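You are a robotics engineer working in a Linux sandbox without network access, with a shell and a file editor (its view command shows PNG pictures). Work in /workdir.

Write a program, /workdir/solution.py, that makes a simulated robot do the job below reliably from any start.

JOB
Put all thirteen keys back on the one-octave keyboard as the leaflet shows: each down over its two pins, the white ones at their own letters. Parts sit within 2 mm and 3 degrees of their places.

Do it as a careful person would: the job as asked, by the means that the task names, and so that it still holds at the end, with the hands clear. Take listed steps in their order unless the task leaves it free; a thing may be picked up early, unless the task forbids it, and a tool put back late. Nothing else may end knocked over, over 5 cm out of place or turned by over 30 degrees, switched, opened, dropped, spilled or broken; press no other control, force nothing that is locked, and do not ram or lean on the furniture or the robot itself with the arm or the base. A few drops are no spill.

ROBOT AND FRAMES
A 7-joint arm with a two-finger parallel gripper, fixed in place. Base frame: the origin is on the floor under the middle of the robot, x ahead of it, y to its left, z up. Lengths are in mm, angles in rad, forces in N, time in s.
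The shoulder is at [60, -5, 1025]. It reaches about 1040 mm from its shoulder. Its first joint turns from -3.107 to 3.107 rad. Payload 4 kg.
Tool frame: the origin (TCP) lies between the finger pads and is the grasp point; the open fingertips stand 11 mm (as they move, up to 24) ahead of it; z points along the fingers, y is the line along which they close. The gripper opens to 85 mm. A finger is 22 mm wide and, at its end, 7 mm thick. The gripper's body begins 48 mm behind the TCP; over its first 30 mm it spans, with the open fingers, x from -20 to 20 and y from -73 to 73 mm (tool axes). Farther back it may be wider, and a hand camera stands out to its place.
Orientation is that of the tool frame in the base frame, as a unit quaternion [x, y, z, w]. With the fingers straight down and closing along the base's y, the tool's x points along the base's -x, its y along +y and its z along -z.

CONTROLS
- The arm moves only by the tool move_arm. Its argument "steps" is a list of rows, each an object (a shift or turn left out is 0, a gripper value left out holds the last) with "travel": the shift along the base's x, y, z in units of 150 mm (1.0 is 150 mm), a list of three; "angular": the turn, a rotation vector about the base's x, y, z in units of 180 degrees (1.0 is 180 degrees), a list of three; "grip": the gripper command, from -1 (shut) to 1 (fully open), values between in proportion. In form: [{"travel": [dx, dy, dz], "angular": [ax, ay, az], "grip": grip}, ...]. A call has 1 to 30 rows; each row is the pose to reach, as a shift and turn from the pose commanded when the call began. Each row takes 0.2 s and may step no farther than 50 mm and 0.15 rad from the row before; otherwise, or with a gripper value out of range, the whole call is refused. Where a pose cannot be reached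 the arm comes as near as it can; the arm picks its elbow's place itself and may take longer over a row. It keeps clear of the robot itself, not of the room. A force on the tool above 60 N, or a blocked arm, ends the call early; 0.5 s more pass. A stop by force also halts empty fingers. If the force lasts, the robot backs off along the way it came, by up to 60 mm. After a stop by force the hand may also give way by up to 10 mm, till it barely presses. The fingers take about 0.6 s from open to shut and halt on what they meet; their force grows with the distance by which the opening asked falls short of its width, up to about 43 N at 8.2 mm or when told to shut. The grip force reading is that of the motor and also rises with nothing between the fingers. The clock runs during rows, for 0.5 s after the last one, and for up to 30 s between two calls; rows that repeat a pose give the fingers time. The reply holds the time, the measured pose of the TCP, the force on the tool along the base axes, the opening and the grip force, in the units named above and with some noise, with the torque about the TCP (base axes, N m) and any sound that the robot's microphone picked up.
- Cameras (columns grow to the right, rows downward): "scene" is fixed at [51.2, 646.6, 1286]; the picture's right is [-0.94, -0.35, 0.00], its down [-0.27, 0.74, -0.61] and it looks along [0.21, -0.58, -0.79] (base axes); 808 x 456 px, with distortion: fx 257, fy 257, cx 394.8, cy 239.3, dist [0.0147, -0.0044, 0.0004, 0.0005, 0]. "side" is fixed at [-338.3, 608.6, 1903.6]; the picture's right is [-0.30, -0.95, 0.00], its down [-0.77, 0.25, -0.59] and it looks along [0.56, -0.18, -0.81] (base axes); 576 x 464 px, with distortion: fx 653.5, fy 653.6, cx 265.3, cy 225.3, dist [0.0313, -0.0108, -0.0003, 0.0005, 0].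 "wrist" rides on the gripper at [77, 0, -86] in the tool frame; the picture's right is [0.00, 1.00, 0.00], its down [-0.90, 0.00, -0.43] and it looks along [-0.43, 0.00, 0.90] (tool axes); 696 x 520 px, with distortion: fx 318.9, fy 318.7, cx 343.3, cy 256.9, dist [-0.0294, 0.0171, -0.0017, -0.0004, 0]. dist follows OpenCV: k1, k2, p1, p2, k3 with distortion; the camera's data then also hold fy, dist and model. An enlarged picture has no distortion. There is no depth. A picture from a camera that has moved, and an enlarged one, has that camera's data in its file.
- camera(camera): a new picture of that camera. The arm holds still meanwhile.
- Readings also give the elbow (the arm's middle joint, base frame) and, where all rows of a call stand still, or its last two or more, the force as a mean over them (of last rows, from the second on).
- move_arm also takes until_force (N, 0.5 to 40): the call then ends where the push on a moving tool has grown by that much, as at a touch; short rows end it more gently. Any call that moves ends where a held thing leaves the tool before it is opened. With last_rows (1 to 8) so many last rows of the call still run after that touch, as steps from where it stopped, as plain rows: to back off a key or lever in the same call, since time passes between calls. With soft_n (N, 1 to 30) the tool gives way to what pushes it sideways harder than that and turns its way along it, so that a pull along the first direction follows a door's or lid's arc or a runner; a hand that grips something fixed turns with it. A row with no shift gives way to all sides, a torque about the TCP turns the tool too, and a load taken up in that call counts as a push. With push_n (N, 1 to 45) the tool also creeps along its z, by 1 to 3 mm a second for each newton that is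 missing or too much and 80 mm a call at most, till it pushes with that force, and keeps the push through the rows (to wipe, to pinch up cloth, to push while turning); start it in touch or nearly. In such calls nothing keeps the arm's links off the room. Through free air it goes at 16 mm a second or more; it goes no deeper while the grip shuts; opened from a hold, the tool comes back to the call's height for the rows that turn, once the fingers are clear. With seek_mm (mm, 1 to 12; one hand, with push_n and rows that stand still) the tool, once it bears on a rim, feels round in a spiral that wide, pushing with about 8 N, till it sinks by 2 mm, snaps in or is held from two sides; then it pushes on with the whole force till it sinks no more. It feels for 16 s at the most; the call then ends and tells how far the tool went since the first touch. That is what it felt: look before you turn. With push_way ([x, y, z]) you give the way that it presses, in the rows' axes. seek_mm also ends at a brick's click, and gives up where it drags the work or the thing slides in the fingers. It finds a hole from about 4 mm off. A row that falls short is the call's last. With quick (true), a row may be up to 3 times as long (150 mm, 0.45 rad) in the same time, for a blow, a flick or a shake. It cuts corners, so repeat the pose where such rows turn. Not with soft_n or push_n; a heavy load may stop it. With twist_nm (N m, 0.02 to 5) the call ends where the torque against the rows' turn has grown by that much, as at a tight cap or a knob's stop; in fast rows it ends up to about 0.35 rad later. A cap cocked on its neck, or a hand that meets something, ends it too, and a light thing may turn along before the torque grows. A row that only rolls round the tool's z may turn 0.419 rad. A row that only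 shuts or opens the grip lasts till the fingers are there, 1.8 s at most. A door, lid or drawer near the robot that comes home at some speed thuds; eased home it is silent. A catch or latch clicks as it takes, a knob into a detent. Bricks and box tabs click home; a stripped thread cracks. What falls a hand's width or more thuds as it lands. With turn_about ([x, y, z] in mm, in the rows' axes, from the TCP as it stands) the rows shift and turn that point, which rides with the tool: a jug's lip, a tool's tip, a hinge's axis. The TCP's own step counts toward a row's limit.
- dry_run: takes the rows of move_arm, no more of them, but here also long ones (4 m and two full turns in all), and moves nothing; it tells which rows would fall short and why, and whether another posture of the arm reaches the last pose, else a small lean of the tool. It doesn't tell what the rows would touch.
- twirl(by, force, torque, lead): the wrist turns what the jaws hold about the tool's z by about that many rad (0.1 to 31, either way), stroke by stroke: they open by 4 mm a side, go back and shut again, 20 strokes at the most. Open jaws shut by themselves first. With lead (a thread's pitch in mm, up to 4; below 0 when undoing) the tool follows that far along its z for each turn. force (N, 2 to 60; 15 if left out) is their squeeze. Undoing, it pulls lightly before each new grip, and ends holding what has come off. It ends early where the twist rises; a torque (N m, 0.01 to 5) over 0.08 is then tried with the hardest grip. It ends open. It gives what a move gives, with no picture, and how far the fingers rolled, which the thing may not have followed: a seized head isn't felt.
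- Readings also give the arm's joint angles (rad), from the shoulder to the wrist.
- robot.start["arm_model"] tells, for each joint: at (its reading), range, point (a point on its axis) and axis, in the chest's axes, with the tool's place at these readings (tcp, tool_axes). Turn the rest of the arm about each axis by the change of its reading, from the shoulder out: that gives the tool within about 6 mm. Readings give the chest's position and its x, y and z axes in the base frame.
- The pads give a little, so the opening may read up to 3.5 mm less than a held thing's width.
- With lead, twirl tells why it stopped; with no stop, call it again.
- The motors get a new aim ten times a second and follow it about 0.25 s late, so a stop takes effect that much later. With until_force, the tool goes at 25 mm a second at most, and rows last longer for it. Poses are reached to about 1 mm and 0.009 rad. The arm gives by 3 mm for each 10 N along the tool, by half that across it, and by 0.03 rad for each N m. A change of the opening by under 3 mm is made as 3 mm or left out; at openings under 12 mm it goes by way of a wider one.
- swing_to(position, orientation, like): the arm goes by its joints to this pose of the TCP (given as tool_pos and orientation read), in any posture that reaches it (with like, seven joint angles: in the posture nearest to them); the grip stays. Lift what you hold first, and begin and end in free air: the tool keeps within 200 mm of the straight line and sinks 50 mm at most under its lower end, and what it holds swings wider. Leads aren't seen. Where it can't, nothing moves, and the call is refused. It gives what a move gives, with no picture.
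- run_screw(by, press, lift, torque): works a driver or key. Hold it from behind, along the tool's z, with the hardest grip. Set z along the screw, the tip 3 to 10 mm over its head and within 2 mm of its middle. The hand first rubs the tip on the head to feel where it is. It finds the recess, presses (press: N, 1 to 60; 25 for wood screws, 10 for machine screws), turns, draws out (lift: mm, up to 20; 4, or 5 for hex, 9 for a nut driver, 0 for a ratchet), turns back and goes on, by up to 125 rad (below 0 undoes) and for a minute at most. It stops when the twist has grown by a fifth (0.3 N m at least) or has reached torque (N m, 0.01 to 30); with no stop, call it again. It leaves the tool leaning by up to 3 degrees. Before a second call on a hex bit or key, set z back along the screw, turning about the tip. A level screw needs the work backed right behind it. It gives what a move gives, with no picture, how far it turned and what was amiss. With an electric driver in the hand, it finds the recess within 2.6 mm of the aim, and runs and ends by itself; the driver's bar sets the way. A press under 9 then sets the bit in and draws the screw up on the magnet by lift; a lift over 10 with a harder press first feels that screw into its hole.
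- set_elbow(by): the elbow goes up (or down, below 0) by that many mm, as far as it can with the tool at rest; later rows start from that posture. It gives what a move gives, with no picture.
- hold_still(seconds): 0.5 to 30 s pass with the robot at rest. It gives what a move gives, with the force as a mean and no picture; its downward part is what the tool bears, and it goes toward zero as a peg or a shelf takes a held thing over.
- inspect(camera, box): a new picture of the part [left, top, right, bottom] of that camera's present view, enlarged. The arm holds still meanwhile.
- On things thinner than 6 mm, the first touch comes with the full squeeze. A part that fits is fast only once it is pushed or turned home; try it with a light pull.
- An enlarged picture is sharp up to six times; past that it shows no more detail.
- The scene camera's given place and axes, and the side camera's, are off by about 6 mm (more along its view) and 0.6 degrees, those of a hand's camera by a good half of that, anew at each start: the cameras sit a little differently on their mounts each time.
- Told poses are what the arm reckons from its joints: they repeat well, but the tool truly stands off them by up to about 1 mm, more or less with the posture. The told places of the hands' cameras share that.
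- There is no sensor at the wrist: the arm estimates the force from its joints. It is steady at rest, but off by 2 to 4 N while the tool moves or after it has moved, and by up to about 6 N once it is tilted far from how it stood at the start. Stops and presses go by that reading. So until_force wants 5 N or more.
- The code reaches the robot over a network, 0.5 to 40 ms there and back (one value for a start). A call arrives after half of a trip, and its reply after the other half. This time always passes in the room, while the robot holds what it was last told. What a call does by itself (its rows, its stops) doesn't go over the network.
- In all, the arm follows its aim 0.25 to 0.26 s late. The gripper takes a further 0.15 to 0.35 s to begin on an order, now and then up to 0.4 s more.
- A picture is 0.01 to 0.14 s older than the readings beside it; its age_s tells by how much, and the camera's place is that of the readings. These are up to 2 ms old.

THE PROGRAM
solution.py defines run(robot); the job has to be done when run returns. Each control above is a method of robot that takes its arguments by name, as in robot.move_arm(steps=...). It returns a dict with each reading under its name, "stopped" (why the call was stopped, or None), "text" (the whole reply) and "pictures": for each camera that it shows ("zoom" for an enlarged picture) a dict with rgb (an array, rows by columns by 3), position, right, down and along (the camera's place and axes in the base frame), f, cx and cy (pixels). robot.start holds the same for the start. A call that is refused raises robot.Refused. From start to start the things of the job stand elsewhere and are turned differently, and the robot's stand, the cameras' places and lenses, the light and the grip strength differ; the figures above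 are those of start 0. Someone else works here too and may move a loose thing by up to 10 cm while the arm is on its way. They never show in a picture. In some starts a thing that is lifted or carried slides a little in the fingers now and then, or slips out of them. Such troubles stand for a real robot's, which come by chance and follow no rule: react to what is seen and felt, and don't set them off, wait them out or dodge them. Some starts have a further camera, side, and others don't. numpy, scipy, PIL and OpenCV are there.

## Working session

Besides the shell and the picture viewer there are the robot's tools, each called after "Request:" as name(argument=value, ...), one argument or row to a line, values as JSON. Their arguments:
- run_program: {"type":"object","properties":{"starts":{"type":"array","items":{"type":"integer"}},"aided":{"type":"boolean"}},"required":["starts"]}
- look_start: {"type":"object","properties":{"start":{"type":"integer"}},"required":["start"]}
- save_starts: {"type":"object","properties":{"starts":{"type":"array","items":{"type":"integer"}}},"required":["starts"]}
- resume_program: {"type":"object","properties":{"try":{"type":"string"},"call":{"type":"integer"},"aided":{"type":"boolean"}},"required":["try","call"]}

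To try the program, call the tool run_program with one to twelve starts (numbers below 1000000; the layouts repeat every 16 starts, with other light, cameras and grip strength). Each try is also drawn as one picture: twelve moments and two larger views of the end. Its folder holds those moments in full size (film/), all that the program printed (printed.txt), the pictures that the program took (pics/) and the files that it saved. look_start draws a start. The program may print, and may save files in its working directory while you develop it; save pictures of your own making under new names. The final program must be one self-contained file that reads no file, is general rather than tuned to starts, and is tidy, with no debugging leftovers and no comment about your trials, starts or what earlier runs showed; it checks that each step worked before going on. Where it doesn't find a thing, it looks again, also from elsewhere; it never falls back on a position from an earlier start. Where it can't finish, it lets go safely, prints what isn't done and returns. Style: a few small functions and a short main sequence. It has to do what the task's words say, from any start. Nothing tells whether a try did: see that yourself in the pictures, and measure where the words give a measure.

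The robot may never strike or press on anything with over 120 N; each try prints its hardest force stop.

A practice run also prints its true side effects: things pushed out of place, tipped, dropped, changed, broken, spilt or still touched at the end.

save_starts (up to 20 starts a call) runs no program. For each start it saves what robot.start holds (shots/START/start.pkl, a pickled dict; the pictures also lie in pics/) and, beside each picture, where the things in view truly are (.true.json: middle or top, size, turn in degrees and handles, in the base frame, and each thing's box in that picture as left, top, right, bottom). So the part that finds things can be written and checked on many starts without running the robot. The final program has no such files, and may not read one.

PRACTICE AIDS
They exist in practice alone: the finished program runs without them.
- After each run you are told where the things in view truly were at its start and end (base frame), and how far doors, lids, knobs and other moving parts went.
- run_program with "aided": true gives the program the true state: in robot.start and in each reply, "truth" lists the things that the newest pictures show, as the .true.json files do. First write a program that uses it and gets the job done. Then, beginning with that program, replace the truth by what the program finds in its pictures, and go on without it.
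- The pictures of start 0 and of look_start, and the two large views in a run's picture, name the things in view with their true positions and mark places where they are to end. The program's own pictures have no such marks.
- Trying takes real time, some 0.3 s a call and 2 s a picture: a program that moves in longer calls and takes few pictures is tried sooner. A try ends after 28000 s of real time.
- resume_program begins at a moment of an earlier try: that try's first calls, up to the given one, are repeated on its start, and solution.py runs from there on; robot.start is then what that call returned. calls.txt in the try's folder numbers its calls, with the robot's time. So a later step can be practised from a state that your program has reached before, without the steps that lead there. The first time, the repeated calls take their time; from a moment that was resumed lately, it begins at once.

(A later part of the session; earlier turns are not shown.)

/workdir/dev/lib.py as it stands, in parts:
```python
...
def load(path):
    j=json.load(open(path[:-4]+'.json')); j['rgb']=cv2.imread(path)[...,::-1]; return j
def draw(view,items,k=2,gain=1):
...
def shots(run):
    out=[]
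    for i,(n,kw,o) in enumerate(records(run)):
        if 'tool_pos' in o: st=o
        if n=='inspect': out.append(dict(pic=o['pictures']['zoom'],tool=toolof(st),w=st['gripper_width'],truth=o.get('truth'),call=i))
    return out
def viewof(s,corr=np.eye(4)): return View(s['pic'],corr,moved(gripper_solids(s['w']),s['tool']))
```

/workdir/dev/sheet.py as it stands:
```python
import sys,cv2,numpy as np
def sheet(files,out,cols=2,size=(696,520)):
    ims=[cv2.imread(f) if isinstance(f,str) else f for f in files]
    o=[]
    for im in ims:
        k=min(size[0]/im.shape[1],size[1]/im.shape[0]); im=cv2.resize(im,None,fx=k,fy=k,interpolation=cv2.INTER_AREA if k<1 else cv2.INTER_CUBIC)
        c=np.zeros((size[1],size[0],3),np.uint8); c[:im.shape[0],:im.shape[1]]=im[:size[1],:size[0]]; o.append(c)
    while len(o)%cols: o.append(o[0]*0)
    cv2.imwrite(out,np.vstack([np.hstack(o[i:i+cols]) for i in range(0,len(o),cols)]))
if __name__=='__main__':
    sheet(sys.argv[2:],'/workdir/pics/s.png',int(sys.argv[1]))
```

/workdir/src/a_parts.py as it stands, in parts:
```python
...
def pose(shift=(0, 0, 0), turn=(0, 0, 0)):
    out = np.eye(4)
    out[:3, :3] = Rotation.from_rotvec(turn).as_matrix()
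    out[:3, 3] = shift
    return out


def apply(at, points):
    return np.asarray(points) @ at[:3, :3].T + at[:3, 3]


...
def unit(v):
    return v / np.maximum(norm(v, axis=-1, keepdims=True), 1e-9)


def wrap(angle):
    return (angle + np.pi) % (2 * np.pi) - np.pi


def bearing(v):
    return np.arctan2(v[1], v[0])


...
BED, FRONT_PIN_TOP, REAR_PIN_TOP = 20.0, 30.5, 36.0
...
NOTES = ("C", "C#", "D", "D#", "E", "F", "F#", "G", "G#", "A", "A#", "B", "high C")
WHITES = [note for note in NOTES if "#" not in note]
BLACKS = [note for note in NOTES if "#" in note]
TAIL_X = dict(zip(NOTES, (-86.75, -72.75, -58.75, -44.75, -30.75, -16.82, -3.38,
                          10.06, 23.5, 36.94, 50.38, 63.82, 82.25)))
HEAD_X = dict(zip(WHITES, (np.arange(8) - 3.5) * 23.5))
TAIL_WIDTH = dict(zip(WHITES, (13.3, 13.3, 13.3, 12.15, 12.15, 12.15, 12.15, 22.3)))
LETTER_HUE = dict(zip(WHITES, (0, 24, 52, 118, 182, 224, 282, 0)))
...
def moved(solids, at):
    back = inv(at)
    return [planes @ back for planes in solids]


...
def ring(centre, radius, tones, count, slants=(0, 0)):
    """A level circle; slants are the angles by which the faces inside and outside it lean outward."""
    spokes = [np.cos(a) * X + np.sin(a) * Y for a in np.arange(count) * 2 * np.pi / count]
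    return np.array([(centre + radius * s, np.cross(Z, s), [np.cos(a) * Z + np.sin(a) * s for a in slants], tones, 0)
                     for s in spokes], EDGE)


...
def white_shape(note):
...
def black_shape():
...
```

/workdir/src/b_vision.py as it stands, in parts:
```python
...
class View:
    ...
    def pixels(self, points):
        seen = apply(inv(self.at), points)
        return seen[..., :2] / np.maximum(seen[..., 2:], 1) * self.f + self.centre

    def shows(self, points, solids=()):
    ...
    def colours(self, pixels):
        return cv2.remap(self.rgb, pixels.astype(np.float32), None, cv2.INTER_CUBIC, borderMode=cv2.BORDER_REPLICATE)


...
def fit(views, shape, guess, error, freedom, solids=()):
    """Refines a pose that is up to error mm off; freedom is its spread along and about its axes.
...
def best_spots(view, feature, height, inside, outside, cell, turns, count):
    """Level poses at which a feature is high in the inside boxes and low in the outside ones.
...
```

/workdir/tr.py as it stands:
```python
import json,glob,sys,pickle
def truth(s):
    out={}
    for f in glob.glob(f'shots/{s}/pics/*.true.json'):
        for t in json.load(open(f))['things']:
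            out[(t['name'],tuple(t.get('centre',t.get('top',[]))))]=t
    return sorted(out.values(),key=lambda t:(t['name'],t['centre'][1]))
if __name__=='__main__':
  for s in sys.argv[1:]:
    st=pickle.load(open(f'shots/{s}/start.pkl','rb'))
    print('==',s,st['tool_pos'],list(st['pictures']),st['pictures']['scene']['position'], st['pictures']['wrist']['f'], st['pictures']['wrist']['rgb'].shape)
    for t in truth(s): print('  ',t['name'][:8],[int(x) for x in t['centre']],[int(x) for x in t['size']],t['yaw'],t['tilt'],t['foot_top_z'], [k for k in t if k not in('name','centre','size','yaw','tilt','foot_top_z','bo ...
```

```bash
cd /workdir; cat >> src/a_parts.py <<'E'
BLACK_KEY = black_shape()
SHAPE = {note: white_shape(note) if note in WHITES else BLACK_KEY for note in NOTES}
# A key's frame lies in the middle of its shank; HALF is half the shank's size.
HALF = {note: np.array((TAIL_WIDTH[note] / 2, 70, 9) if note in WHITES else (5.75, 44, 15)) for note in NOTES}
SEAT = {note: pose((TAIL_X[note], 52 - HALF[note][1], BED + HALF[note][2])) for note in NOTES}
E
cat >> src/b_vision.py <<'E'


def wrong_letter(view, note, at):
    """From 0 to 1: how far the colour of a white key's letter disc is from that note's."""
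    spots = apply(at, ring((HEAD_X[note] - TAIL_X[note], -53, 9.25), 6.2, (0, 0), 16)["at"])
    spots = spots[view.shows(spots, moved(SHAPE[note].solids, at))]
    if len(spots) < 8 or unit(view.at[:3, 3] - at[:3, 3]) @ at[:3, 2] < 0.4:
        return 0.0
    colour = np.median(view.colours(view.pixels(spots)[None]), axis=1, keepdims=True) / 255
    hue, saturation, _ = cv2.cvtColor(colour, cv2.COLOR_RGB2HSV)[0, 0]
    return 1.0 if saturation < 0.15 else min(abs(wrap(np.radians(hue - LETTER_HUE[note]))), 1.0)


def fit_key(views, note, guess, error, freedom, solids=()):
    at, score = fit(views, SHAPE[note], guess, error, freedom, solids)
    return at, score - (0.5 * wrong_letter(views[-1], note, at) if note in WHITES else 0)


def spot_keys(view, notes, floor, rolls=(0,)):
    """Keys of one colour that lie at about that height, as (score, note, pose)."""
    _, long, high = HALF[notes[0]]
    feature = np.log(view.rgb.mean(axis=2) + 10) if notes[0] in WHITES else -np.log(view.rgb.max(axis=2) + 10)
    inside = [(0, y * long, 9, 0.62 * long) for y in (-0.66, 0, 0.66)]
    outside = [(x, 0, 6, 1.8 * long) for x in (-23, 23)] + [(0, y, 12, 6) for y in (-long - 9, long + 9)]
    found = []
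    for contrast, spot in best_spots(view, feature, floor + 1.3 * high, inside, outside, 2, np.arange(36) * np.pi / 36, 8):
        fits = []
        for note, turn, roll in product(notes, (0, np.pi), rolls):
            guess = spot @ pose(turn=turn * Z) @ pose(turn=roll * Y)
            guess[2, 3] = floor + abs(guess[2, :3]) @ HALF[note]
            at, score = fit_key([view], note, guess, 8, LYING if abs(guess[2, 2]) > 0.5 else ON_SIDE)
            fits.append((score, note, at, contrast))
        found.append(max(fits, key=lambda one: one[0]))
    return found

LYING = (10, 10, 3, 0.03, 0.1, 0.2)
ON_SIDE = (3, 10, 10, 0.2, 0.1, 0.06)
E
cd dev; cat > t_key.py <<'E'
from lib import *
import os; C=pickle.load(open('cal005b.pkl','rb')); os.chdir('/workdir')
from tr import truth
ims=[]
for n in (0,4,8,11,12,14):
    M,ch=C[n,'tool']; S=shots(f'005_start{n}'); tr=[t for t in truth(n) if 'key' in t['name'].split()]; got={}; t0=time.time(); bad=[]
    for s in S[5:9]:
        v=viewof(s); v.at=s['tool']@M; it=[]
        for notes in (WHITES,BLACKS[:1]):
            for sc,note,at,c in spot_keys(v,notes,ch[2,3]):
                cen=apply(at,[HEAD_X[note]-TAIL_X[note] if note in WHITES else 0,0,0]); d=[norm(cen-t['centre']) for t in tr]; i=np.argmin(d)
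                dy=np.degrees(wrap(bearing(at[:3,1])-np.pi/2-np.radians(tr[i]['yaw'])))
                if d[i]<8 and abs(dy)<5: got.setdefault(i,[]).append(f'{note}:{sc:.2f}/{d[i]:.0f}')
                elif sc>0.35: bad.append(f'{note}:{sc:.2f}/{c:.2f}/{d[i]:.0f}/{dy:.0f}')
                if sc>0.35: it.append((SHAPE[note],at,f'{note} {sc:.2f}'))
        ims.append(draw(v,it))
    print(n,len(got),len(tr),round(time.time()-t0),' | '.join(' '.join(got[i]) for i in sorted(got))); print('    bad',bad)
for i,im in enumerate(ims): cv2.imwrite(f'pics/k{i}.png',im)
sheet(ims[8:12],'pics/s.png',2,(928,694))
E
python3 t_key.py
```

```text
0 13 13 7 C#:0.76/2 | C#:0.79/2 C#:0.47/2 | C#:0.41/3 C#:0.76/2 | C#:0.75/3 | C#:0.80/1 | E:0.68/1 | A:0.85/3 | C:0.82/2 C:0.68/3 | high C:0.71/1 D:0.47/2 | F:0.35/3 G:0.46/2 | D:0.68/3 D:0.77/3 | high C:0.42/3 | F:0.66/2
    bad ['high C:0.42/0.48/30/-0', 'C#:0.37/0.41/213/-88', 'C#:0.46/0.38/225/-143', 'E:0.48/0.62/10/180', 'F:0.43/0.59/42/1', 'G:0.45/0.57/38/-1', 'B:0.51/0.47/40/-0', 'C#:0.40/0.39/198/126', 'C#:0.37/0.38/8/-179']
4 13 13 7 C#:0.86/1 | C#:0.83/2 | C#:0.80/2 C#:0.91/2 | C#:0.82/1 C#:0.78/2 | C#:0.86/1 | E:0.91/2 E:0.88/3 | A:1.00/1 A:0.92/1 | C:0.90/2 C:0.73/2 | high C:0.86/3 high C:0.71/2 | G:0.68/2 G:0.74/1 | D:0.76/2 D:0.91/1 | B:0.71/1 B:0.73/1 | F:0.83/2
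    bad ['C:0.50/0.46/241/-161', 'C#:0.38/0.54/31/22', 'C#:0.56/0.54/1/179', 'C#:0.44/0.43/266/9', 'C#:0.37/0.37/236/16', 'high C:0.43/0.44/144/90', 'C#:0.38/0.51/114/-23', 'C#:0.36/0.50/27/-19', 'C#:0.41/0.45/213/138', 'high C:0.59/0.45/86/-25']
8 10 13 8 C#:0.46/3 C#:0.78/1 | C#:0.75/2 | C#:0.57/2 C#:0.74/1 | E:0.72/2 E:0.63/2 | A:0.36/2 A:0.31/4 | C:0.78/2 C:0.69/2 | high C:0.72/2 high C:0.55/3 | F:0.55/3 F:0.48/5 | D:0.56/4 D:0.72/2 | B:0.42/3 high C:0.53/2
    bad ['C#:0.40/0.77/192/-128', 'C#:0.38/0.74/4/6', 'C#:0.40/0.40/17/178', 'high C:0.51/0.51/32/-0', 'C:0.54/0.44/21/-0', 'C#:0.45/0.48/4/-10', 'C#:0.38/0.34/201/24', 'D:0.38/0.60/32/1', 'D:0.45/0.57/27/0', 'E:0.43/0.43/22/-1', 'C#:0.46/0.40/222/-53', 'E:0.62/0.49/2/179', 'C#:0.36/0.44/78/-2']
11 11 13 12 C#:0.77/2 C#:0.79/1 | C#:0.86/1 | C#:0.71/1 C#:0.74/2 | E:0.72/0 | A:0.91/2 A:0.77/3 | C:0.79/1 C:0.68/2 | high C:0.62/1 high C:0.58/2 | G:0.44/1 G:0.60/1 | D:0.68/2 D:0.86/2 | B:0.38/2 B:0.64/3 | F:0.69/3 F:0.76/3
    bad ['E:0.78/0.42/48/-25', 'C#:0.47/0.58/10/-179', 'high C:0.81/0.49/119/-25', 'C#:0.51/0.69/3/-180', 'C#:0.41/0.41/25/-178']
12 13 13 12 C#:0.73/1 | C#:0.81/3 | C#:0.82/1 C#:0.83/2 | C#:0.80/2 | C#:0.76/1 | E:0.94/1 E:0.75/2 | A:0.95/1 A:0.84/2 | C:0.80/2 C:0.60/2 | high C:0.68/1 D:0.50/1 | G:0.57/1 G:0.60/1 | D:0.70/1 D:0.83/1 | B:0.57/2 B:0.62/1 | F:0.64/1
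    bad ['E:0.41/0.40/23/0', 'C#:0.59/0.54/1/179', 'C#:0.37/0.40/64/7', 'G:0.56/0.58/35/-0', 'C#:0.44/0.38/201/116', 'C#:0.37/0.41/59/-180']
14 9 13 12 C#:0.97/3 | E:0.93/2 | A:0.96/3 A:0.82/3 | C:0.88/3 C:0.80/4 | high C:0.83/2 high C:0.72/4 | G:0.63/3 G:0.67/1 | D:0.80/2 D:0.82/0 | B:0.60/2 B:0.76/3 | F:0.83/3
    bad ['high C:0.74/0.50/29/180', 'C#:0.42/0.83/10/-0', 'C#:0.40/0.51/18/-179', 'C#:0.43/0.43/85/12', 'E:0.36/0.43/169/-47', 'C#:0.43/0.83/7/-18', 'C#:0.46/0.46/79/-179', 'C#:0.39/0.41/25/-0', 'C#:0.40/0.35/222/-45', 'E:0.55/0.53/188/158', 'C#:0.44/0.81/5/178', 'C#:0.54/0.51/60/178', 'E:0.39/0.37/73/90', 'C#:0.45/0.76/12/1', 'C#:0.36/0.66/9/-0']
```

View /workdir/pics/s.png

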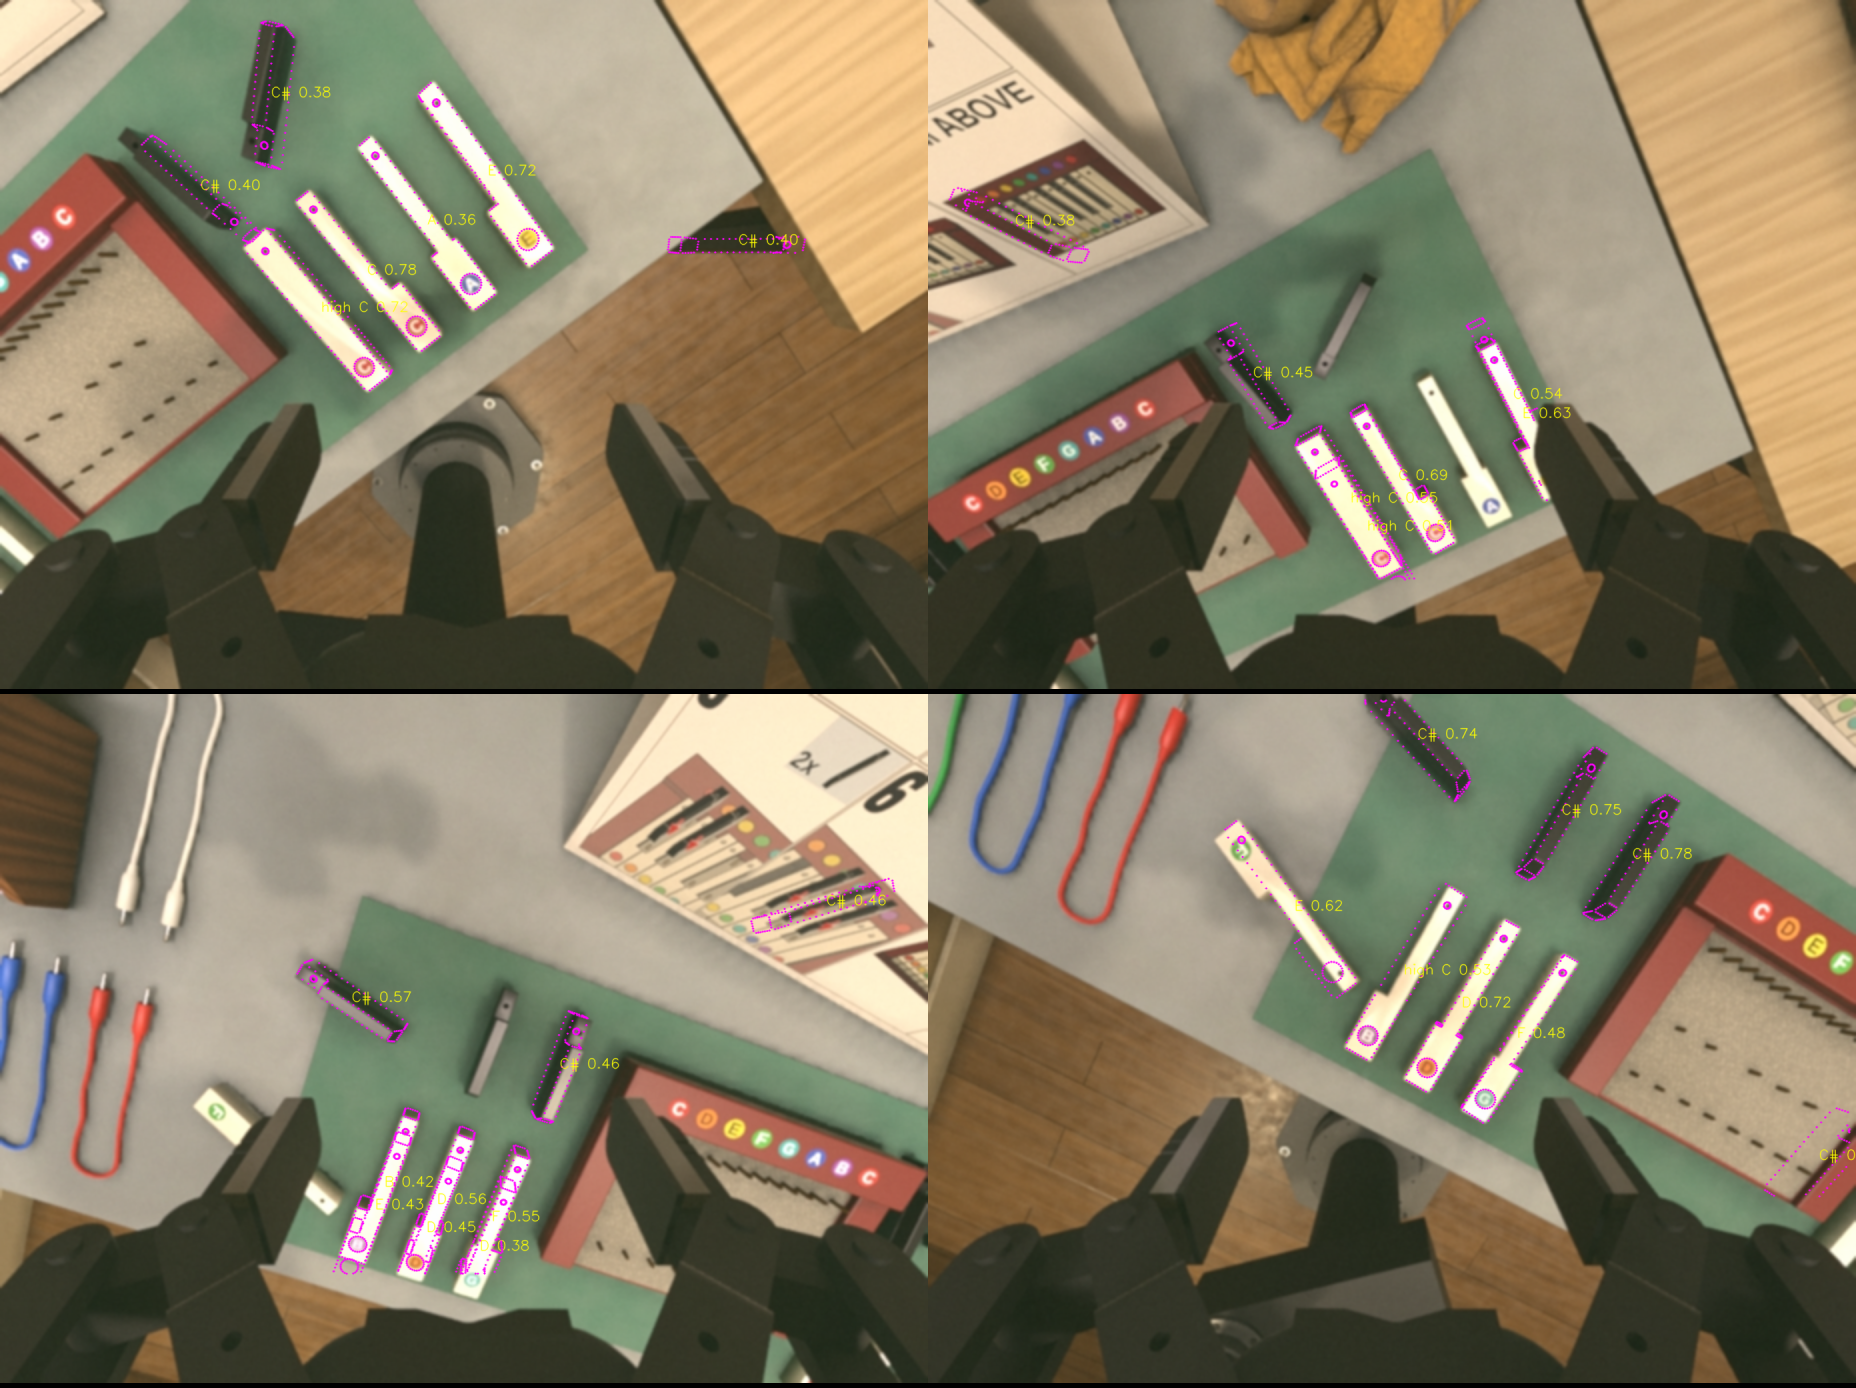

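```bash
cd /workdir && ls -la && ls src dev && wc -l src/* dev/*.py && cat src/a_parts.py
```

```text
total 60
drwxr-xr-x  8 agent agent  4096 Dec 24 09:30 .
drwxr-xr-x 22 root  root   4096 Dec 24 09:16 ..
drwxr-xr-x  2 agent agent  4096 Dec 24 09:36 dev
drwxr-xr-x  2 agent agent  4096 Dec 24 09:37 pics
drwxr-xr-x 12 agent agent  4096 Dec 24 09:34 runs
drwxr-xr-x 18 agent agent  4096 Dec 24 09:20 shots
-rw-r--r--  1 agent agent 21168 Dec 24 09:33 solution.py
drwxr-xr-x  2 agent agent  4096 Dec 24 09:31 src
drwxr-xr-x  3 agent agent  4096 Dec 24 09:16 start0
-rw-r--r--  1 agent agent   791 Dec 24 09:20 tr.py
dev:
base.py
cal005.pkl
cal005b.pkl
geo0.py
geo1.py
geo2.py
geo3.py
h2.pkl
lib.py
rec.py
sheet.py
t_cal.py
t_ch.py
t_key.py
t_rep.py
z_gather.py
z_test.py

src:
a_parts.py
b_vision.py
c_arm.py
  196 src/a_parts.py
  174 src/b_vision.py
   79 src/c_arm.py
   44 dev/base.py
   30 dev/geo0.py
   33 dev/geo1.py
   90 dev/geo2.py
   32 dev/geo3.py
   32 dev/lib.py
   23 dev/rec.py
   11 dev/sheet.py
   24 dev/t_cal.py
    9 dev/t_ch.py
   19 dev/t_key.py
    6 dev/t_rep.py
   14 dev/z_gather.py
   18 dev/z_test.py
  834 total
"""Puts the thirteen keys back on the one-octave keyboard, in the leaflet's order.

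Parts are located by fitting their edges to the hand camera's pictures.
Poses are 4 x 4 matrices; lengths are in mm and angles in rad.
"""
from dataclasses import dataclass
from itertools import product

import cv2
import numpy as np
from numpy.linalg import inv, norm
from scipy.optimize import least_squares
from scipy.spatial import ConvexHull
from scipy.spatial.transform import Rotation

X, Y, Z = np.eye(3)


# ---------------------------------------------------------------- poses

def pose(shift=(0, 0, 0), turn=(0, 0, 0)):
    out = np.eye(4)
    out[:3, :3] = Rotation.from_rotvec(turn).as_matrix()
    out[:3, 3] = shift
    return out


def apply(at, points):
    return np.asarray(points) @ at[:3, :3].T + at[:3, 3]


def offset(a, b):
    """The shift and turn from pose a to pose b, in a's axes."""
    step = inv(a) @ b
    return np.r_[step[:3, 3], Rotation.from_matrix(step[:3, :3]).as_rotvec()]


def unit(v):
    return v / np.maximum(norm(v, axis=-1, keepdims=True), 1e-9)


def wrap(angle):
    return (angle + np.pi) % (2 * np.pi) - np.pi


def bearing(v):
    return np.arctan2(v[1], v[0])


def swing(a, b):
    """The shortest turn from direction a to direction b."""
    axis = np.cross(a, b)
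    return unit(axis) * np.arctan2(norm(axis), a @ b)


# ---------------------------------------------------------------- the parts' shapes

# The chassis frame: origin under its middle, x from low to high notes, y toward the letters.
BED, FRONT_PIN_TOP, REAR_PIN_TOP = 20.0, 30.5, 36.0
REAR_PIN_Y, WHITE_PIN_Y, BLACK_PIN_Y = 40.0, -63.0, -18.0
NOTES = ("C", "C#", "D", "D#", "E", "F", "F#", "G", "G#", "A", "A#", "B", "high C")
WHITES = [note for note in NOTES if "#" not in note]
BLACKS = [note for note in NOTES if "#" in note]
TAIL_X = dict(zip(NOTES, (-86.75, -72.75, -58.75, -44.75, -30.75, -16.82, -3.38,
                          10.06, 23.5, 36.94, 50.38, 63.82, 82.25)))
HEAD_X = dict(zip(WHITES, (np.arange(8) - 3.5) * 23.5))
TAIL_WIDTH = dict(zip(WHITES, (13.3, 13.3, 13.3, 12.15, 12.15, 12.15, 12.15, 22.3)))
LETTER_HUE = dict(zip(WHITES, (0, 24, 52, 118, 182, 224, 282, 0)))

# A point on an edge: its direction, the normals and tones of the faces to its left and right,
# and, for the outline of a pin, the pin's radius.
EDGE = np.dtype([("at", float, 3), ("along", float, 3), ("faces", float, (2, 3)),
                 ("tones", float, 2), ("radius", float)])


@dataclass
class Shape:
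    edges: np.ndarray
    solids: list  # convex pieces, as the planes that bound them


def solid(points):
    return np.unique(ConvexHull(np.array(list(points))).equations.round(6), axis=0)


def block(xs, ys, zs):
    return solid(product(xs, ys, zs))


def moved(solids, at):
    back = inv(at)
    return [planes @ back for planes in solids]


def line(a, b, faces, tones, radius=0.0):
    a, b = np.array(a, float), np.array(b, float)
    count = int(1.8 * np.sqrt(max(norm(b - a) - 1.5, 0)))
    return np.array([(a + (b - a) * (i + 1) / (count + 1), unit(b - a), faces, tones, radius)
                     for i in range(count)], EDGE)


def ring(centre, radius, tones, count, slants=(0, 0)):
    """A level circle; slants are the angles by which the faces inside and outside it lean outward."""
    spokes = [np.cos(a) * X + np.sin(a) * Y for a in np.arange(count) * 2 * np.pi / count]
    return np.array([(centre + radius * s, np.cross(Z, s), [np.cos(a) * Z + np.sin(a) * s for a in slants], tones, 0)
                     for s in spokes], EDGE)


def pin(x, y, top):
    foot, shoulder, dull = (x, y, BED), (x, y, top - 4), (-2, -2)
    return np.concatenate([line(foot, shoulder, (Z, Z), (0, -2), -1.96), line(foot, shoulder, (Z, Z), (-2, 0), 1.96),
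                           ring(foot, 1.96, dull, 8, (np.pi / 2, np.pi)), ring(shoulder, 1.96, dull, 8, (1.2, np.pi / 2)),
                           ring((x, y, top), 0.5, dull, 8, (0, 1.2))])


def prism(foot, top, tone):
    """The edges between two level outlines that run anticlockwise."""
    count = len(foot)
    walls = [unit(np.cross(foot[(i + 1) % count] - foot[i], top[i] - foot[i])) for i in range(count)]
    edges = []
    for i, wall in enumerate(walls):
        j = (i + 1) % count
        edges += [line(top[i], top[j], (Z, wall), tone), line(foot[i], foot[j], (wall, -Z), tone)]
        if wall.any() and walls[i - 1].any():
            edges.append(line(foot[i], top[i], (walls[i - 1], wall), tone))
    return np.concatenate(edges)


def oblong(x0, x1, y0, y1, z):
    return np.array([(x0, y0, z), (x1, y0, z), (x1, y1, z), (x0, y1, z)], float)


def chassis_shapes():
    """The chassis by its rounded outline, and by its sharp marks: letter discs and pins."""
    frame = [(-124.5, 124.5, 54.5, 91.5, 33.5), (-124.5, -96, -91.5, 54, 23.5), (96, 124.5, -91.5, 54, 23.5)]
    solids = [block(b[:2], b[2:4], (0, b[4])) for b in frame] + [block((-96, 96), (-90, 55), (0, BED))]
    outline = [prism(oblong(*b[:4], 0), oblong(*b), 0) for b in frame]
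    marks = [ring((x, 72, 34.6), 7.5, (1, 0), 24) for x in HEAD_X.values()]
    marks += [pin(x, REAR_PIN_Y, REAR_PIN_TOP) for x in TAIL_X.values()]
    marks += [pin(x, WHITE_PIN_Y, FRONT_PIN_TOP) for x in HEAD_X.values()]
    marks += [pin(TAIL_X[note], BLACK_PIN_Y, FRONT_PIN_TOP) for note in BLACKS]
    return Shape(np.concatenate(outline), solids), Shape(np.concatenate(marks), solids)


def white_shape(note):
    head, tail, top = HEAD_X[note] - TAIL_X[note], TAIL_WIDTH[note] / 2, 8.9
    left, right = head - 11.15, head + 11.15
    plan = np.array([(left, -69.9), (right, -69.9), (right, -20), (tail, -20),
                     (tail, 69.9), (-tail, 69.9), (-tail, -20), (left, -20)]).round(1)
    edges = [prism(np.c_[plan, [-top] * 8], np.c_[plan, [top] * 8], 1),
             ring((head, -53, 9.25), 7.5, (0, 1), 24), ring((0, 58.05, top), 2.27, (0, 1), 16)]
    return Shape(np.concatenate(edges), [block((left, right), (-69.9, -20), (-top, top)),
                                         block((-tail, tail), (-69.9, 69.9), (-top, top))])


def black_shape():
    foot, waist = oblong(-5.65, 5.65, -43.9, 43.9, -14.9), oblong(-5.65, 5.65, -43.9, 43.9, 3.9)
    cap, crown = oblong(-5.65, 5.65, -43.9, 22, 3.9), oblong(-4.55, 4.55, -37.9, 21.7, 14.9)
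    upper = prism(cap, crown, -1)
    edges = [prism(foot, waist, -1), upper[upper["at"][:, 2] > 4], ring((0, 32, 3.9), 2.3, (-2, -1), 16)]
    edges = np.concatenate(edges)
    seam = (abs(edges["at"][:, 2] - 3.9) < 0.01) & (abs(edges["at"][:, 1] + 11) < 32.8)
    return Shape(edges[~seam], [solid([*foot, *waist]), solid([*(cap - Z), *crown])])


def fingertip_shape():
    """The open fingers' tips in the tool frame, as the hand camera sees them."""
    edges = []
    for side in (1, -1):
        corners = [(11, 49, 11), (11, 43, 11)], [(8, 42.5, 11), (-8, 42.5, 11)], [(-11, 42.5, 8), (-11, 42.5, -20)]
        edges += [line(*(np.array(ends) * (1, side, 1))[::side], (-Z, -Z), (-1, 0)) for ends in corners]
    return Shape(np.concatenate(edges), [])


def tip_ahead(opening):
    """How far the fingertips stand ahead of the TCP; they swing on an arc."""
    return np.sqrt(57.0 ** 2 - (opening / 2 - 6) ** 2) - 32.8


def gripper_solids(opening):
    tip, pad = tip_ahead(opening), opening / 2
    solids = [block((-20, 20), (-75, 75), (-80, -50))]
    for side in (1, -1):
        solids.append(block((-12, 12.5), (side * (pad - 0.6), side * (pad + 15)), (tip - 39, tip + 1)))
        solids.append(block((-19, 19), (side * (pad + 1), side * 75), (-80, tip - 46)))
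        solids.append(block((-13, 13), (side * (pad + 1), side * (pad + 25)), (tip - 50, tip - 30)))
    return solids


OUTLINE, MARKS = chassis_shapes()
FINGERTIPS = fingertip_shape()
BLACK_KEY = black_shape()
SHAPE = {note: white_shape(note) if note in WHITES else BLACK_KEY for note in NOTES}
# A key's frame lies in the middle of its shank; HALF is half the shank's size.
HALF = {note: np.array((TAIL_WIDTH[note] / 2, 70, 9) if note in WHITES else (5.75, 44, 15)) for note in NOTES}
SEAT = {note: pose((TAIL_X[note], 52 - HALF[note][1], BED + HALF[note][2])) for note in NOTES}
```

```bash
cd /workdir && cat src/b_vision.py src/c_arm.py
```

```text
# ---------------------------------------------------------------- seeing

class View:
    """A picture without distortion, with its camera's pose and the solids that block its sight."""

    def __init__(self, picture, correction=np.eye(4), blinds=()):
        self.f, self.centre = picture["f"], np.array([picture["cx"], picture["cy"]])
        self.lens = np.array([[self.f, 0, picture["cx"]], [0, self.f, picture["cy"]], [0, 0, 1]])
        rgb = np.ascontiguousarray(picture["rgb"])
        if picture.get("dist") is not None:
            rgb = cv2.undistort(rgb, self.lens, np.array(picture["dist"], float))
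        self.rgb = cv2.GaussianBlur(rgb.astype(np.float32), (0, 0), 0.7)
        self.size = np.array(rgb.shape[1::-1])
        axes = Rotation.from_matrix(np.c_[picture["right"], picture["down"], picture["along"]])
        self.told = pose(picture["position"], axes.as_rotvec())
        self.at = self.told @ correction
        self.blinds = list(blinds)

    def pixels(self, points):
        seen = apply(inv(self.at), points)
        return seen[..., :2] / np.maximum(seen[..., 2:], 1) * self.f + self.centre

    def shows(self, points, solids=()):
        pixels = self.pixels(points)
        shown = ((pixels > 4) & (pixels < self.size - 5)).all(axis=1)
        for planes in [*self.blinds, *solids]:
            height = points @ planes[:, :3].T + planes[:, 3] + 0.2
            climb = (self.at[:3, 3] - points) @ planes[:, :3].T + 1e-9
            crossing = -height / climb
            shown &= np.where(climb < 0, crossing, 0).max(axis=1) >= np.where(climb > 0, crossing, 1).min(axis=1)
        return shown

    def colours(self, pixels):
        return cv2.remap(self.rgb, pixels.astype(np.float32), None, cv2.INTER_CUBIC, borderMode=cv2.BORDER_REPLICATE)


def nearest_steps(view, pixels, normals, rises, span):
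    """How far along each normal the likeliest step in colour lies, and its contrast."""
    ticks = np.arange(-np.ceil(span) - 1, np.ceil(span) + 1.1, 0.5)
    across = pixels[:, None] + ticks[:, None] * normals[:, None]
    aside = (normals[:, ::-1] * (1.5, -1.5))[:, None]
    profile = sum(view.colours(across + k * aside) for k in (-1, 0, 1)) / 3
    slope = profile[:, 2:] - profile[:, :-2]
    steep = norm(slope, axis=2)
    before, here, after = steep[:, :-2], steep[:, 1:-1], steep[:, 2:]
    contrast = here * ((here >= before) & (here > after)) / (norm(profile[:, 2:-2], axis=2) + 40)
    expected = np.where(slope[:, 1:-1].sum(axis=2) * rises[:, None] < 0, 0.25, 1)
    best = np.arange(len(pixels)), (contrast * expected * np.exp(-(ticks[2:-2] / span) ** 2)).argmax(axis=1)
    fine = 0.25 * (before - after)[best] / np.minimum((before - 2 * here + after)[best], -1e-6)
    return ticks[2:-2][best[1]] + fine.clip(-0.5, 0.5), contrast[best]


def match_edges(view, shape, at, span, solids):
    """For each edge point in sight: its miss in pixels, how it moves with the pose, and its weight."""
    edges, eye = shape.edges, apply(inv(at), view.at[:3, 3])
    sight = unit(eye - edges["at"])
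    right = np.cross(edges["along"], sight)
    points = edges["at"] + unit(right) * edges["radius"][:, None]
    facing = (edges["faces"] * sight[:, None]).sum(axis=2) > 0.03
    light = facing * (edges["tones"] + 0.5 * (edges["faces"] @ at[2, :3]) * (edges["tones"] != 0))
    dull_crease = facing.all(axis=1) & (edges["tones"] < -1).all(axis=1)
    used = facing.any(axis=1) & ~dull_crease & (norm(right, axis=1) > 0.2)
    used &= view.shows(apply(at, points), [*moved(shape.solids, at), *solids])
    if not used.any():
        return np.zeros(0), np.zeros((0, 6)), np.zeros(0)
    points, rises = points[used], np.round(2 * (light[used, 1] - light[used, 0]))
    pixels = view.pixels(apply(at, points))
    flow = np.stack([view.pixels(apply(at, points + 0.01 * axis)) - pixels for axis in (X, Y, Z)], axis=2) / 0.01
    normals = unit(np.einsum("nij,nj->ni", flow, edges["along"][used]))[:, ::-1] * (-1, 1)
    misses, contrast = nearest_steps(view, pixels, normals, rises, span)
    pull = np.einsum("ni,nij->nj", normals, flow)
    return misses, np.c_[pull, np.cross(points, pull)], ((contrast - 0.015) / 0.03).clip(0, 1)


def fit(views, shape, guess, error, freedom, solids=()):
    """Refines a pose that is up to error mm off; freedom is its spread along and about its axes.

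    Returns the pose and the share of the edges in sight that the pictures bear out.
    """
    at, stiffness = guess, 1 / np.square(freedom)
    scales = [view.f / norm(view.at[:3, 3] - guess[:3, 3]) for view in views]
    for reach in error * np.array([1, 1, 0.6, 0.35, 0.2, 0.1, 0]):
        spans = [max(reach * scale, 2.5) for scale in scales]
        matches = [match_edges(view, shape, at, span, solids) for view, span in zip(views, spans)]
        misses, slopes, weights = map(np.concatenate, zip(*matches))
        if len(misses) < 25:
            return guess, 0.0
        step, drift = np.zeros(6), offset(guess, at)
        for slack in max(spans) * np.array([1, 0.5, 0.25, 0.15, 0.15]):
            trust = weights / (slack ** 2 + (misses - slopes @ step) ** 2) / 4
            step = np.linalg.solve((slopes.T * trust) @ slopes + np.diag(stiffness),
                                   (slopes.T * trust) @ misses - stiffness * drift)
        at = at @ pose(step[:3], step[3:])
    return at, np.mean(weights * (abs(misses - slopes @ step) < max(0.7, 0.3 * max(scales))))


def best_spots(view, feature, height, inside, outside, cell, turns, count):
    """Level poses at which a feature is high in the inside boxes and low in the outside ones.

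    Boxes are (x, y, width, length) on the plane at that height. Returns (contrast, pose), best first.
    """
    eye, look = view.at[:3, 3], view.at[:3, 2]
    half = int(min(1.25 * (eye[2] - height), 900) / cell)
    middle = eye + look * (height - eye[2]) / min(look[2], -0.5)
    grid = np.array([[cell, 0, -half * cell], [0, cell, -half * cell], [0, 0, 0], [0, 0, 1]])
    found = []
    for turn in turns:
        plane = pose((*middle[:2], height), turn * Z)
        plan = cv2.warpPerspective(feature, view.lens @ (inv(view.at) @ plane @ grid)[:3], (2 * half, 2 * half),
                                   flags=cv2.INTER_LINEAR | cv2.WARP_INVERSE_MAP, borderMode=cv2.BORDER_REPLICATE)
        high, low = ([np.roll(cv2.blur(plan, (int(w / cell) | 1, int(l / cell) | 1)),
                              (-round(y / cell), -round(x / cell)), (0, 1)) for x, y, w, l in boxes]
                     for boxes in (inside, outside))
        contrast = (np.min(high, axis=0) + np.mean(high, axis=0) - np.max(low, axis=0) - np.mean(low, axis=0)) / 2
        rows, columns = np.nonzero((contrast == cv2.dilate(contrast, np.ones((9, 9)))) & (contrast > 0.05))
        points = apply(plane, np.c_[columns - half, rows - half, 0 * rows] * cell)
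        shown = view.shows(points)
        found += [(value, point, turn) for value, point in zip(contrast[rows, columns][shown], points[shown])]
    spots = []
    for value, point, turn in sorted(found, key=lambda spot: -spot[0]):
        if len(spots) < count and all(norm(point - at[:3, 3]) > 25 for _, at in spots):
            spots.append((value, pose(point, turn * Z)))
    return spots


def spot_chassis(view, heights):
    """The best match for the chassis' red frame, as (contrast, rough pose)."""
    red, green, blue = np.log(view.rgb + 10).transpose(2, 0, 1)
    redness = (2.5 * (red - green - abs(green - blue))).clip(0, 1)
    inside = [(-110, -20, 22, 135), (110, -20, 22, 135), (-70, 73, 105, 32), (70, 73, 105, 32)]
    outside = [(0, -25, 165, 120), (-142, 0, 20, 180), (142, 0, 20, 180), (0, 112, 240, 20), (0, -108, 240, 20)]
    spots = [spot for height in heights if height < view.at[2, 3] - 150
             for spot in best_spots(view, redness, height + 25, inside, outside, 7, np.arange(48) * np.pi / 24, 1)]
    contrast, at = max(spots, key=lambda spot: spot[0], default=(0, np.eye(4)))
    return contrast, at @ pose(-25 * Z)


def wrong_letter(view, note, at):
    """From 0 to 1: how far the colour of a white key's letter disc is from that note's."""
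    spots = apply(at, ring((HEAD_X[note] - TAIL_X[note], -53, 9.25), 6.2, (0, 0), 16)["at"])
    spots = spots[view.shows(spots, moved(SHAPE[note].solids, at))]
    if len(spots) < 8 or unit(view.at[:3, 3] - at[:3, 3]) @ at[:3, 2] < 0.4:
        return 0.0
    colour = np.median(view.colours(view.pixels(spots)[None]), axis=1, keepdims=True) / 255
    hue, saturation, _ = cv2.cvtColor(colour, cv2.COLOR_RGB2HSV)[0, 0]
    return 1.0 if saturation < 0.15 else min(abs(wrap(np.radians(hue - LETTER_HUE[note]))), 1.0)


def fit_key(views, note, guess, error, freedom, solids=()):
    at, score = fit(views, SHAPE[note], guess, error, freedom, solids)
    return at, score - (0.5 * wrong_letter(views[-1], note, at) if note in WHITES else 0)


def spot_keys(view, notes, floor, rolls=(0,)):
    """Keys of one colour that lie at about that height, as (score, note, pose)."""
    _, long, high = HALF[notes[0]]
    feature = np.log(view.rgb.mean(axis=2) + 10) if notes[0] in WHITES else -np.log(view.rgb.max(axis=2) + 10)
    inside = [(0, y * long, 9, 0.62 * long) for y in (-0.66, 0, 0.66)]
    outside = [(x, 0, 6, 1.8 * long) for x in (-23, 23)] + [(0, y, 12, 6) for y in (-long - 9, long + 9)]
    found = []
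    for contrast, spot in best_spots(view, feature, floor + 1.3 * high, inside, outside, 2, np.arange(36) * np.pi / 36, 8):
        fits = []
        for note, turn, roll in product(notes, (0, np.pi), rolls):
            guess = spot @ pose(turn=turn * Z) @ pose(turn=roll * Y)
            guess[2, 3] = floor + abs(guess[2, :3]) @ HALF[note]
            at, score = fit_key([view], note, guess, 8, LYING if abs(guess[2, 2]) > 0.5 else ON_SIDE)
            fits.append((score, note, at, contrast))
        found.append(max(fits, key=lambda one: one[0]))
    return found

LYING = (10, 10, 3, 0.03, 0.1, 0.2)
ON_SIDE = (3, 10, 10, 0.2, 0.1, 0.06)


# ---------------------------------------------------------------- moving

class Arm:
    def __init__(self, robot):
        self.robot, self.state = robot, robot.start
        model = robot.start["arm_model"]
        shoulder, elbow, wrist = np.array(model["point"])[[1, 3, 5]]
        self.shoulder = shoulder + robot.start["chest position"]
        self.span = norm(elbow - shoulder) + norm(wrist - elbow)
        self.wrist = -norm(model["tcp"] - wrist) * Z
        self.camera = View(robot.start["pictures"]["wrist"])
        self.camera.at = inv(self.tool) @ self.camera.told
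        self.correction = np.eye(4)

    @property
    def tool(self):
        return pose(self.state["tool_pos"], Rotation.from_quat(self.state["orientation"]).as_rotvec())

    @property
    def opening(self):
        return self.state["gripper_width"]

    def outward(self, point):
        return unit((point - self.shoulder) * (1, 1, 0))

    def spare_reach(self, tool):
        return self.span - norm(apply(tool, self.wrist) - self.shoulder)

    def path(self, goal, pace):
        """Tool poses along a straight line, rolling the way that the last joint allows."""
        start = self.tool
        lean = swing(start[:3, 2], goal[:3, 2])
        roll = offset(pose(turn=lean) @ start, goal)[5]
        sweep = wrap(bearing(self.outward(goal[:3, 3])) - bearing(self.outward(start[:3, 3])))
        last_joint = self.state["joint angles"][6] - roll - sweep
        if abs(last_joint) > 3.3:
            roll += 2 * np.pi * np.sign(last_joint)
        shift = goal[:3, 3] - start[:3, 3]
        count = int(max(norm(shift) / pace, np.hypot(norm(lean), roll) / 0.14)) + 1
        return [pose(start[:3, 3] + shift * t, lean * t) @ pose(-start[:3, 3]) @ start @ pose(turn=roll * t * Z)
                for t in np.linspace(0, 1, count + 1)]

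    def move(self, goal, pace=40, **options):
        """Goes to a tool pose; false if something stopped the arm."""
        path = self.path(goal, pace)
        for first in range(0, len(path) - 1, 21):
            base = path[first]
            rows = [{"travel": ((at[:3, 3] - base[:3, 3]) / 150).tolist(),
                     "angular": (base[:3, :3] @ offset(base, at)[3:] / np.pi).tolist()}
                    for at in path[first + 1:first + 22]]
            self.state = self.robot.move_arm(steps=rows + rows[-1:], **options)
            if self.state["stopped"]:
                return False
        return True

    def grip(self, opening):
        self.state = self.robot.move_arm(steps=[{"grip": min(opening / 42.5 - 1, 1)}] * 3)

    def look(self, points=None):
        """A picture from the hand camera, enlarged round the given points."""
        low, high = np.zeros(2), self.camera.size
        if points is not None:
            pixels = self.camera.pixels(apply(inv(self.tool), points)).clip(low, high)
            size = high * np.clip(((np.ptp(pixels, axis=0) + 30) / high).max(), 0.25, 1)
            low = ((pixels.min(axis=0) + pixels.max(axis=0) - size) / 2).clip(0, high - size)
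            high = low + size
        reply = self.robot.inspect(camera="wrist", box=[int(v) for v in (*low, *high)])
        return View(reply["pictures"]["zoom"], self.correction, moved(gripper_solids(self.opening), self.tool))

    def look_down_on(self, point, distance, heading=0.0, lean=0.24):
        """Brings the camera over a point; at heading 0 it stands on the tool's far side."""
        out = self.outward(point)
        tool = pose(turn=lean * np.cross(out, Z)) @ pose(turn=(bearing(out) + heading) * Z) @ pose(turn=np.pi * X)
        tool[:3, 3] = point - apply(tool @ self.camera.at, distance * unit(Z - 0.22 * Y))
        while self.spare_reach(tool) < 20 and norm((tool[:3, 3] - self.shoulder)[:2]) > 400:
            tool[:3, 3] -= 10 * out
        self.move(tool)
```

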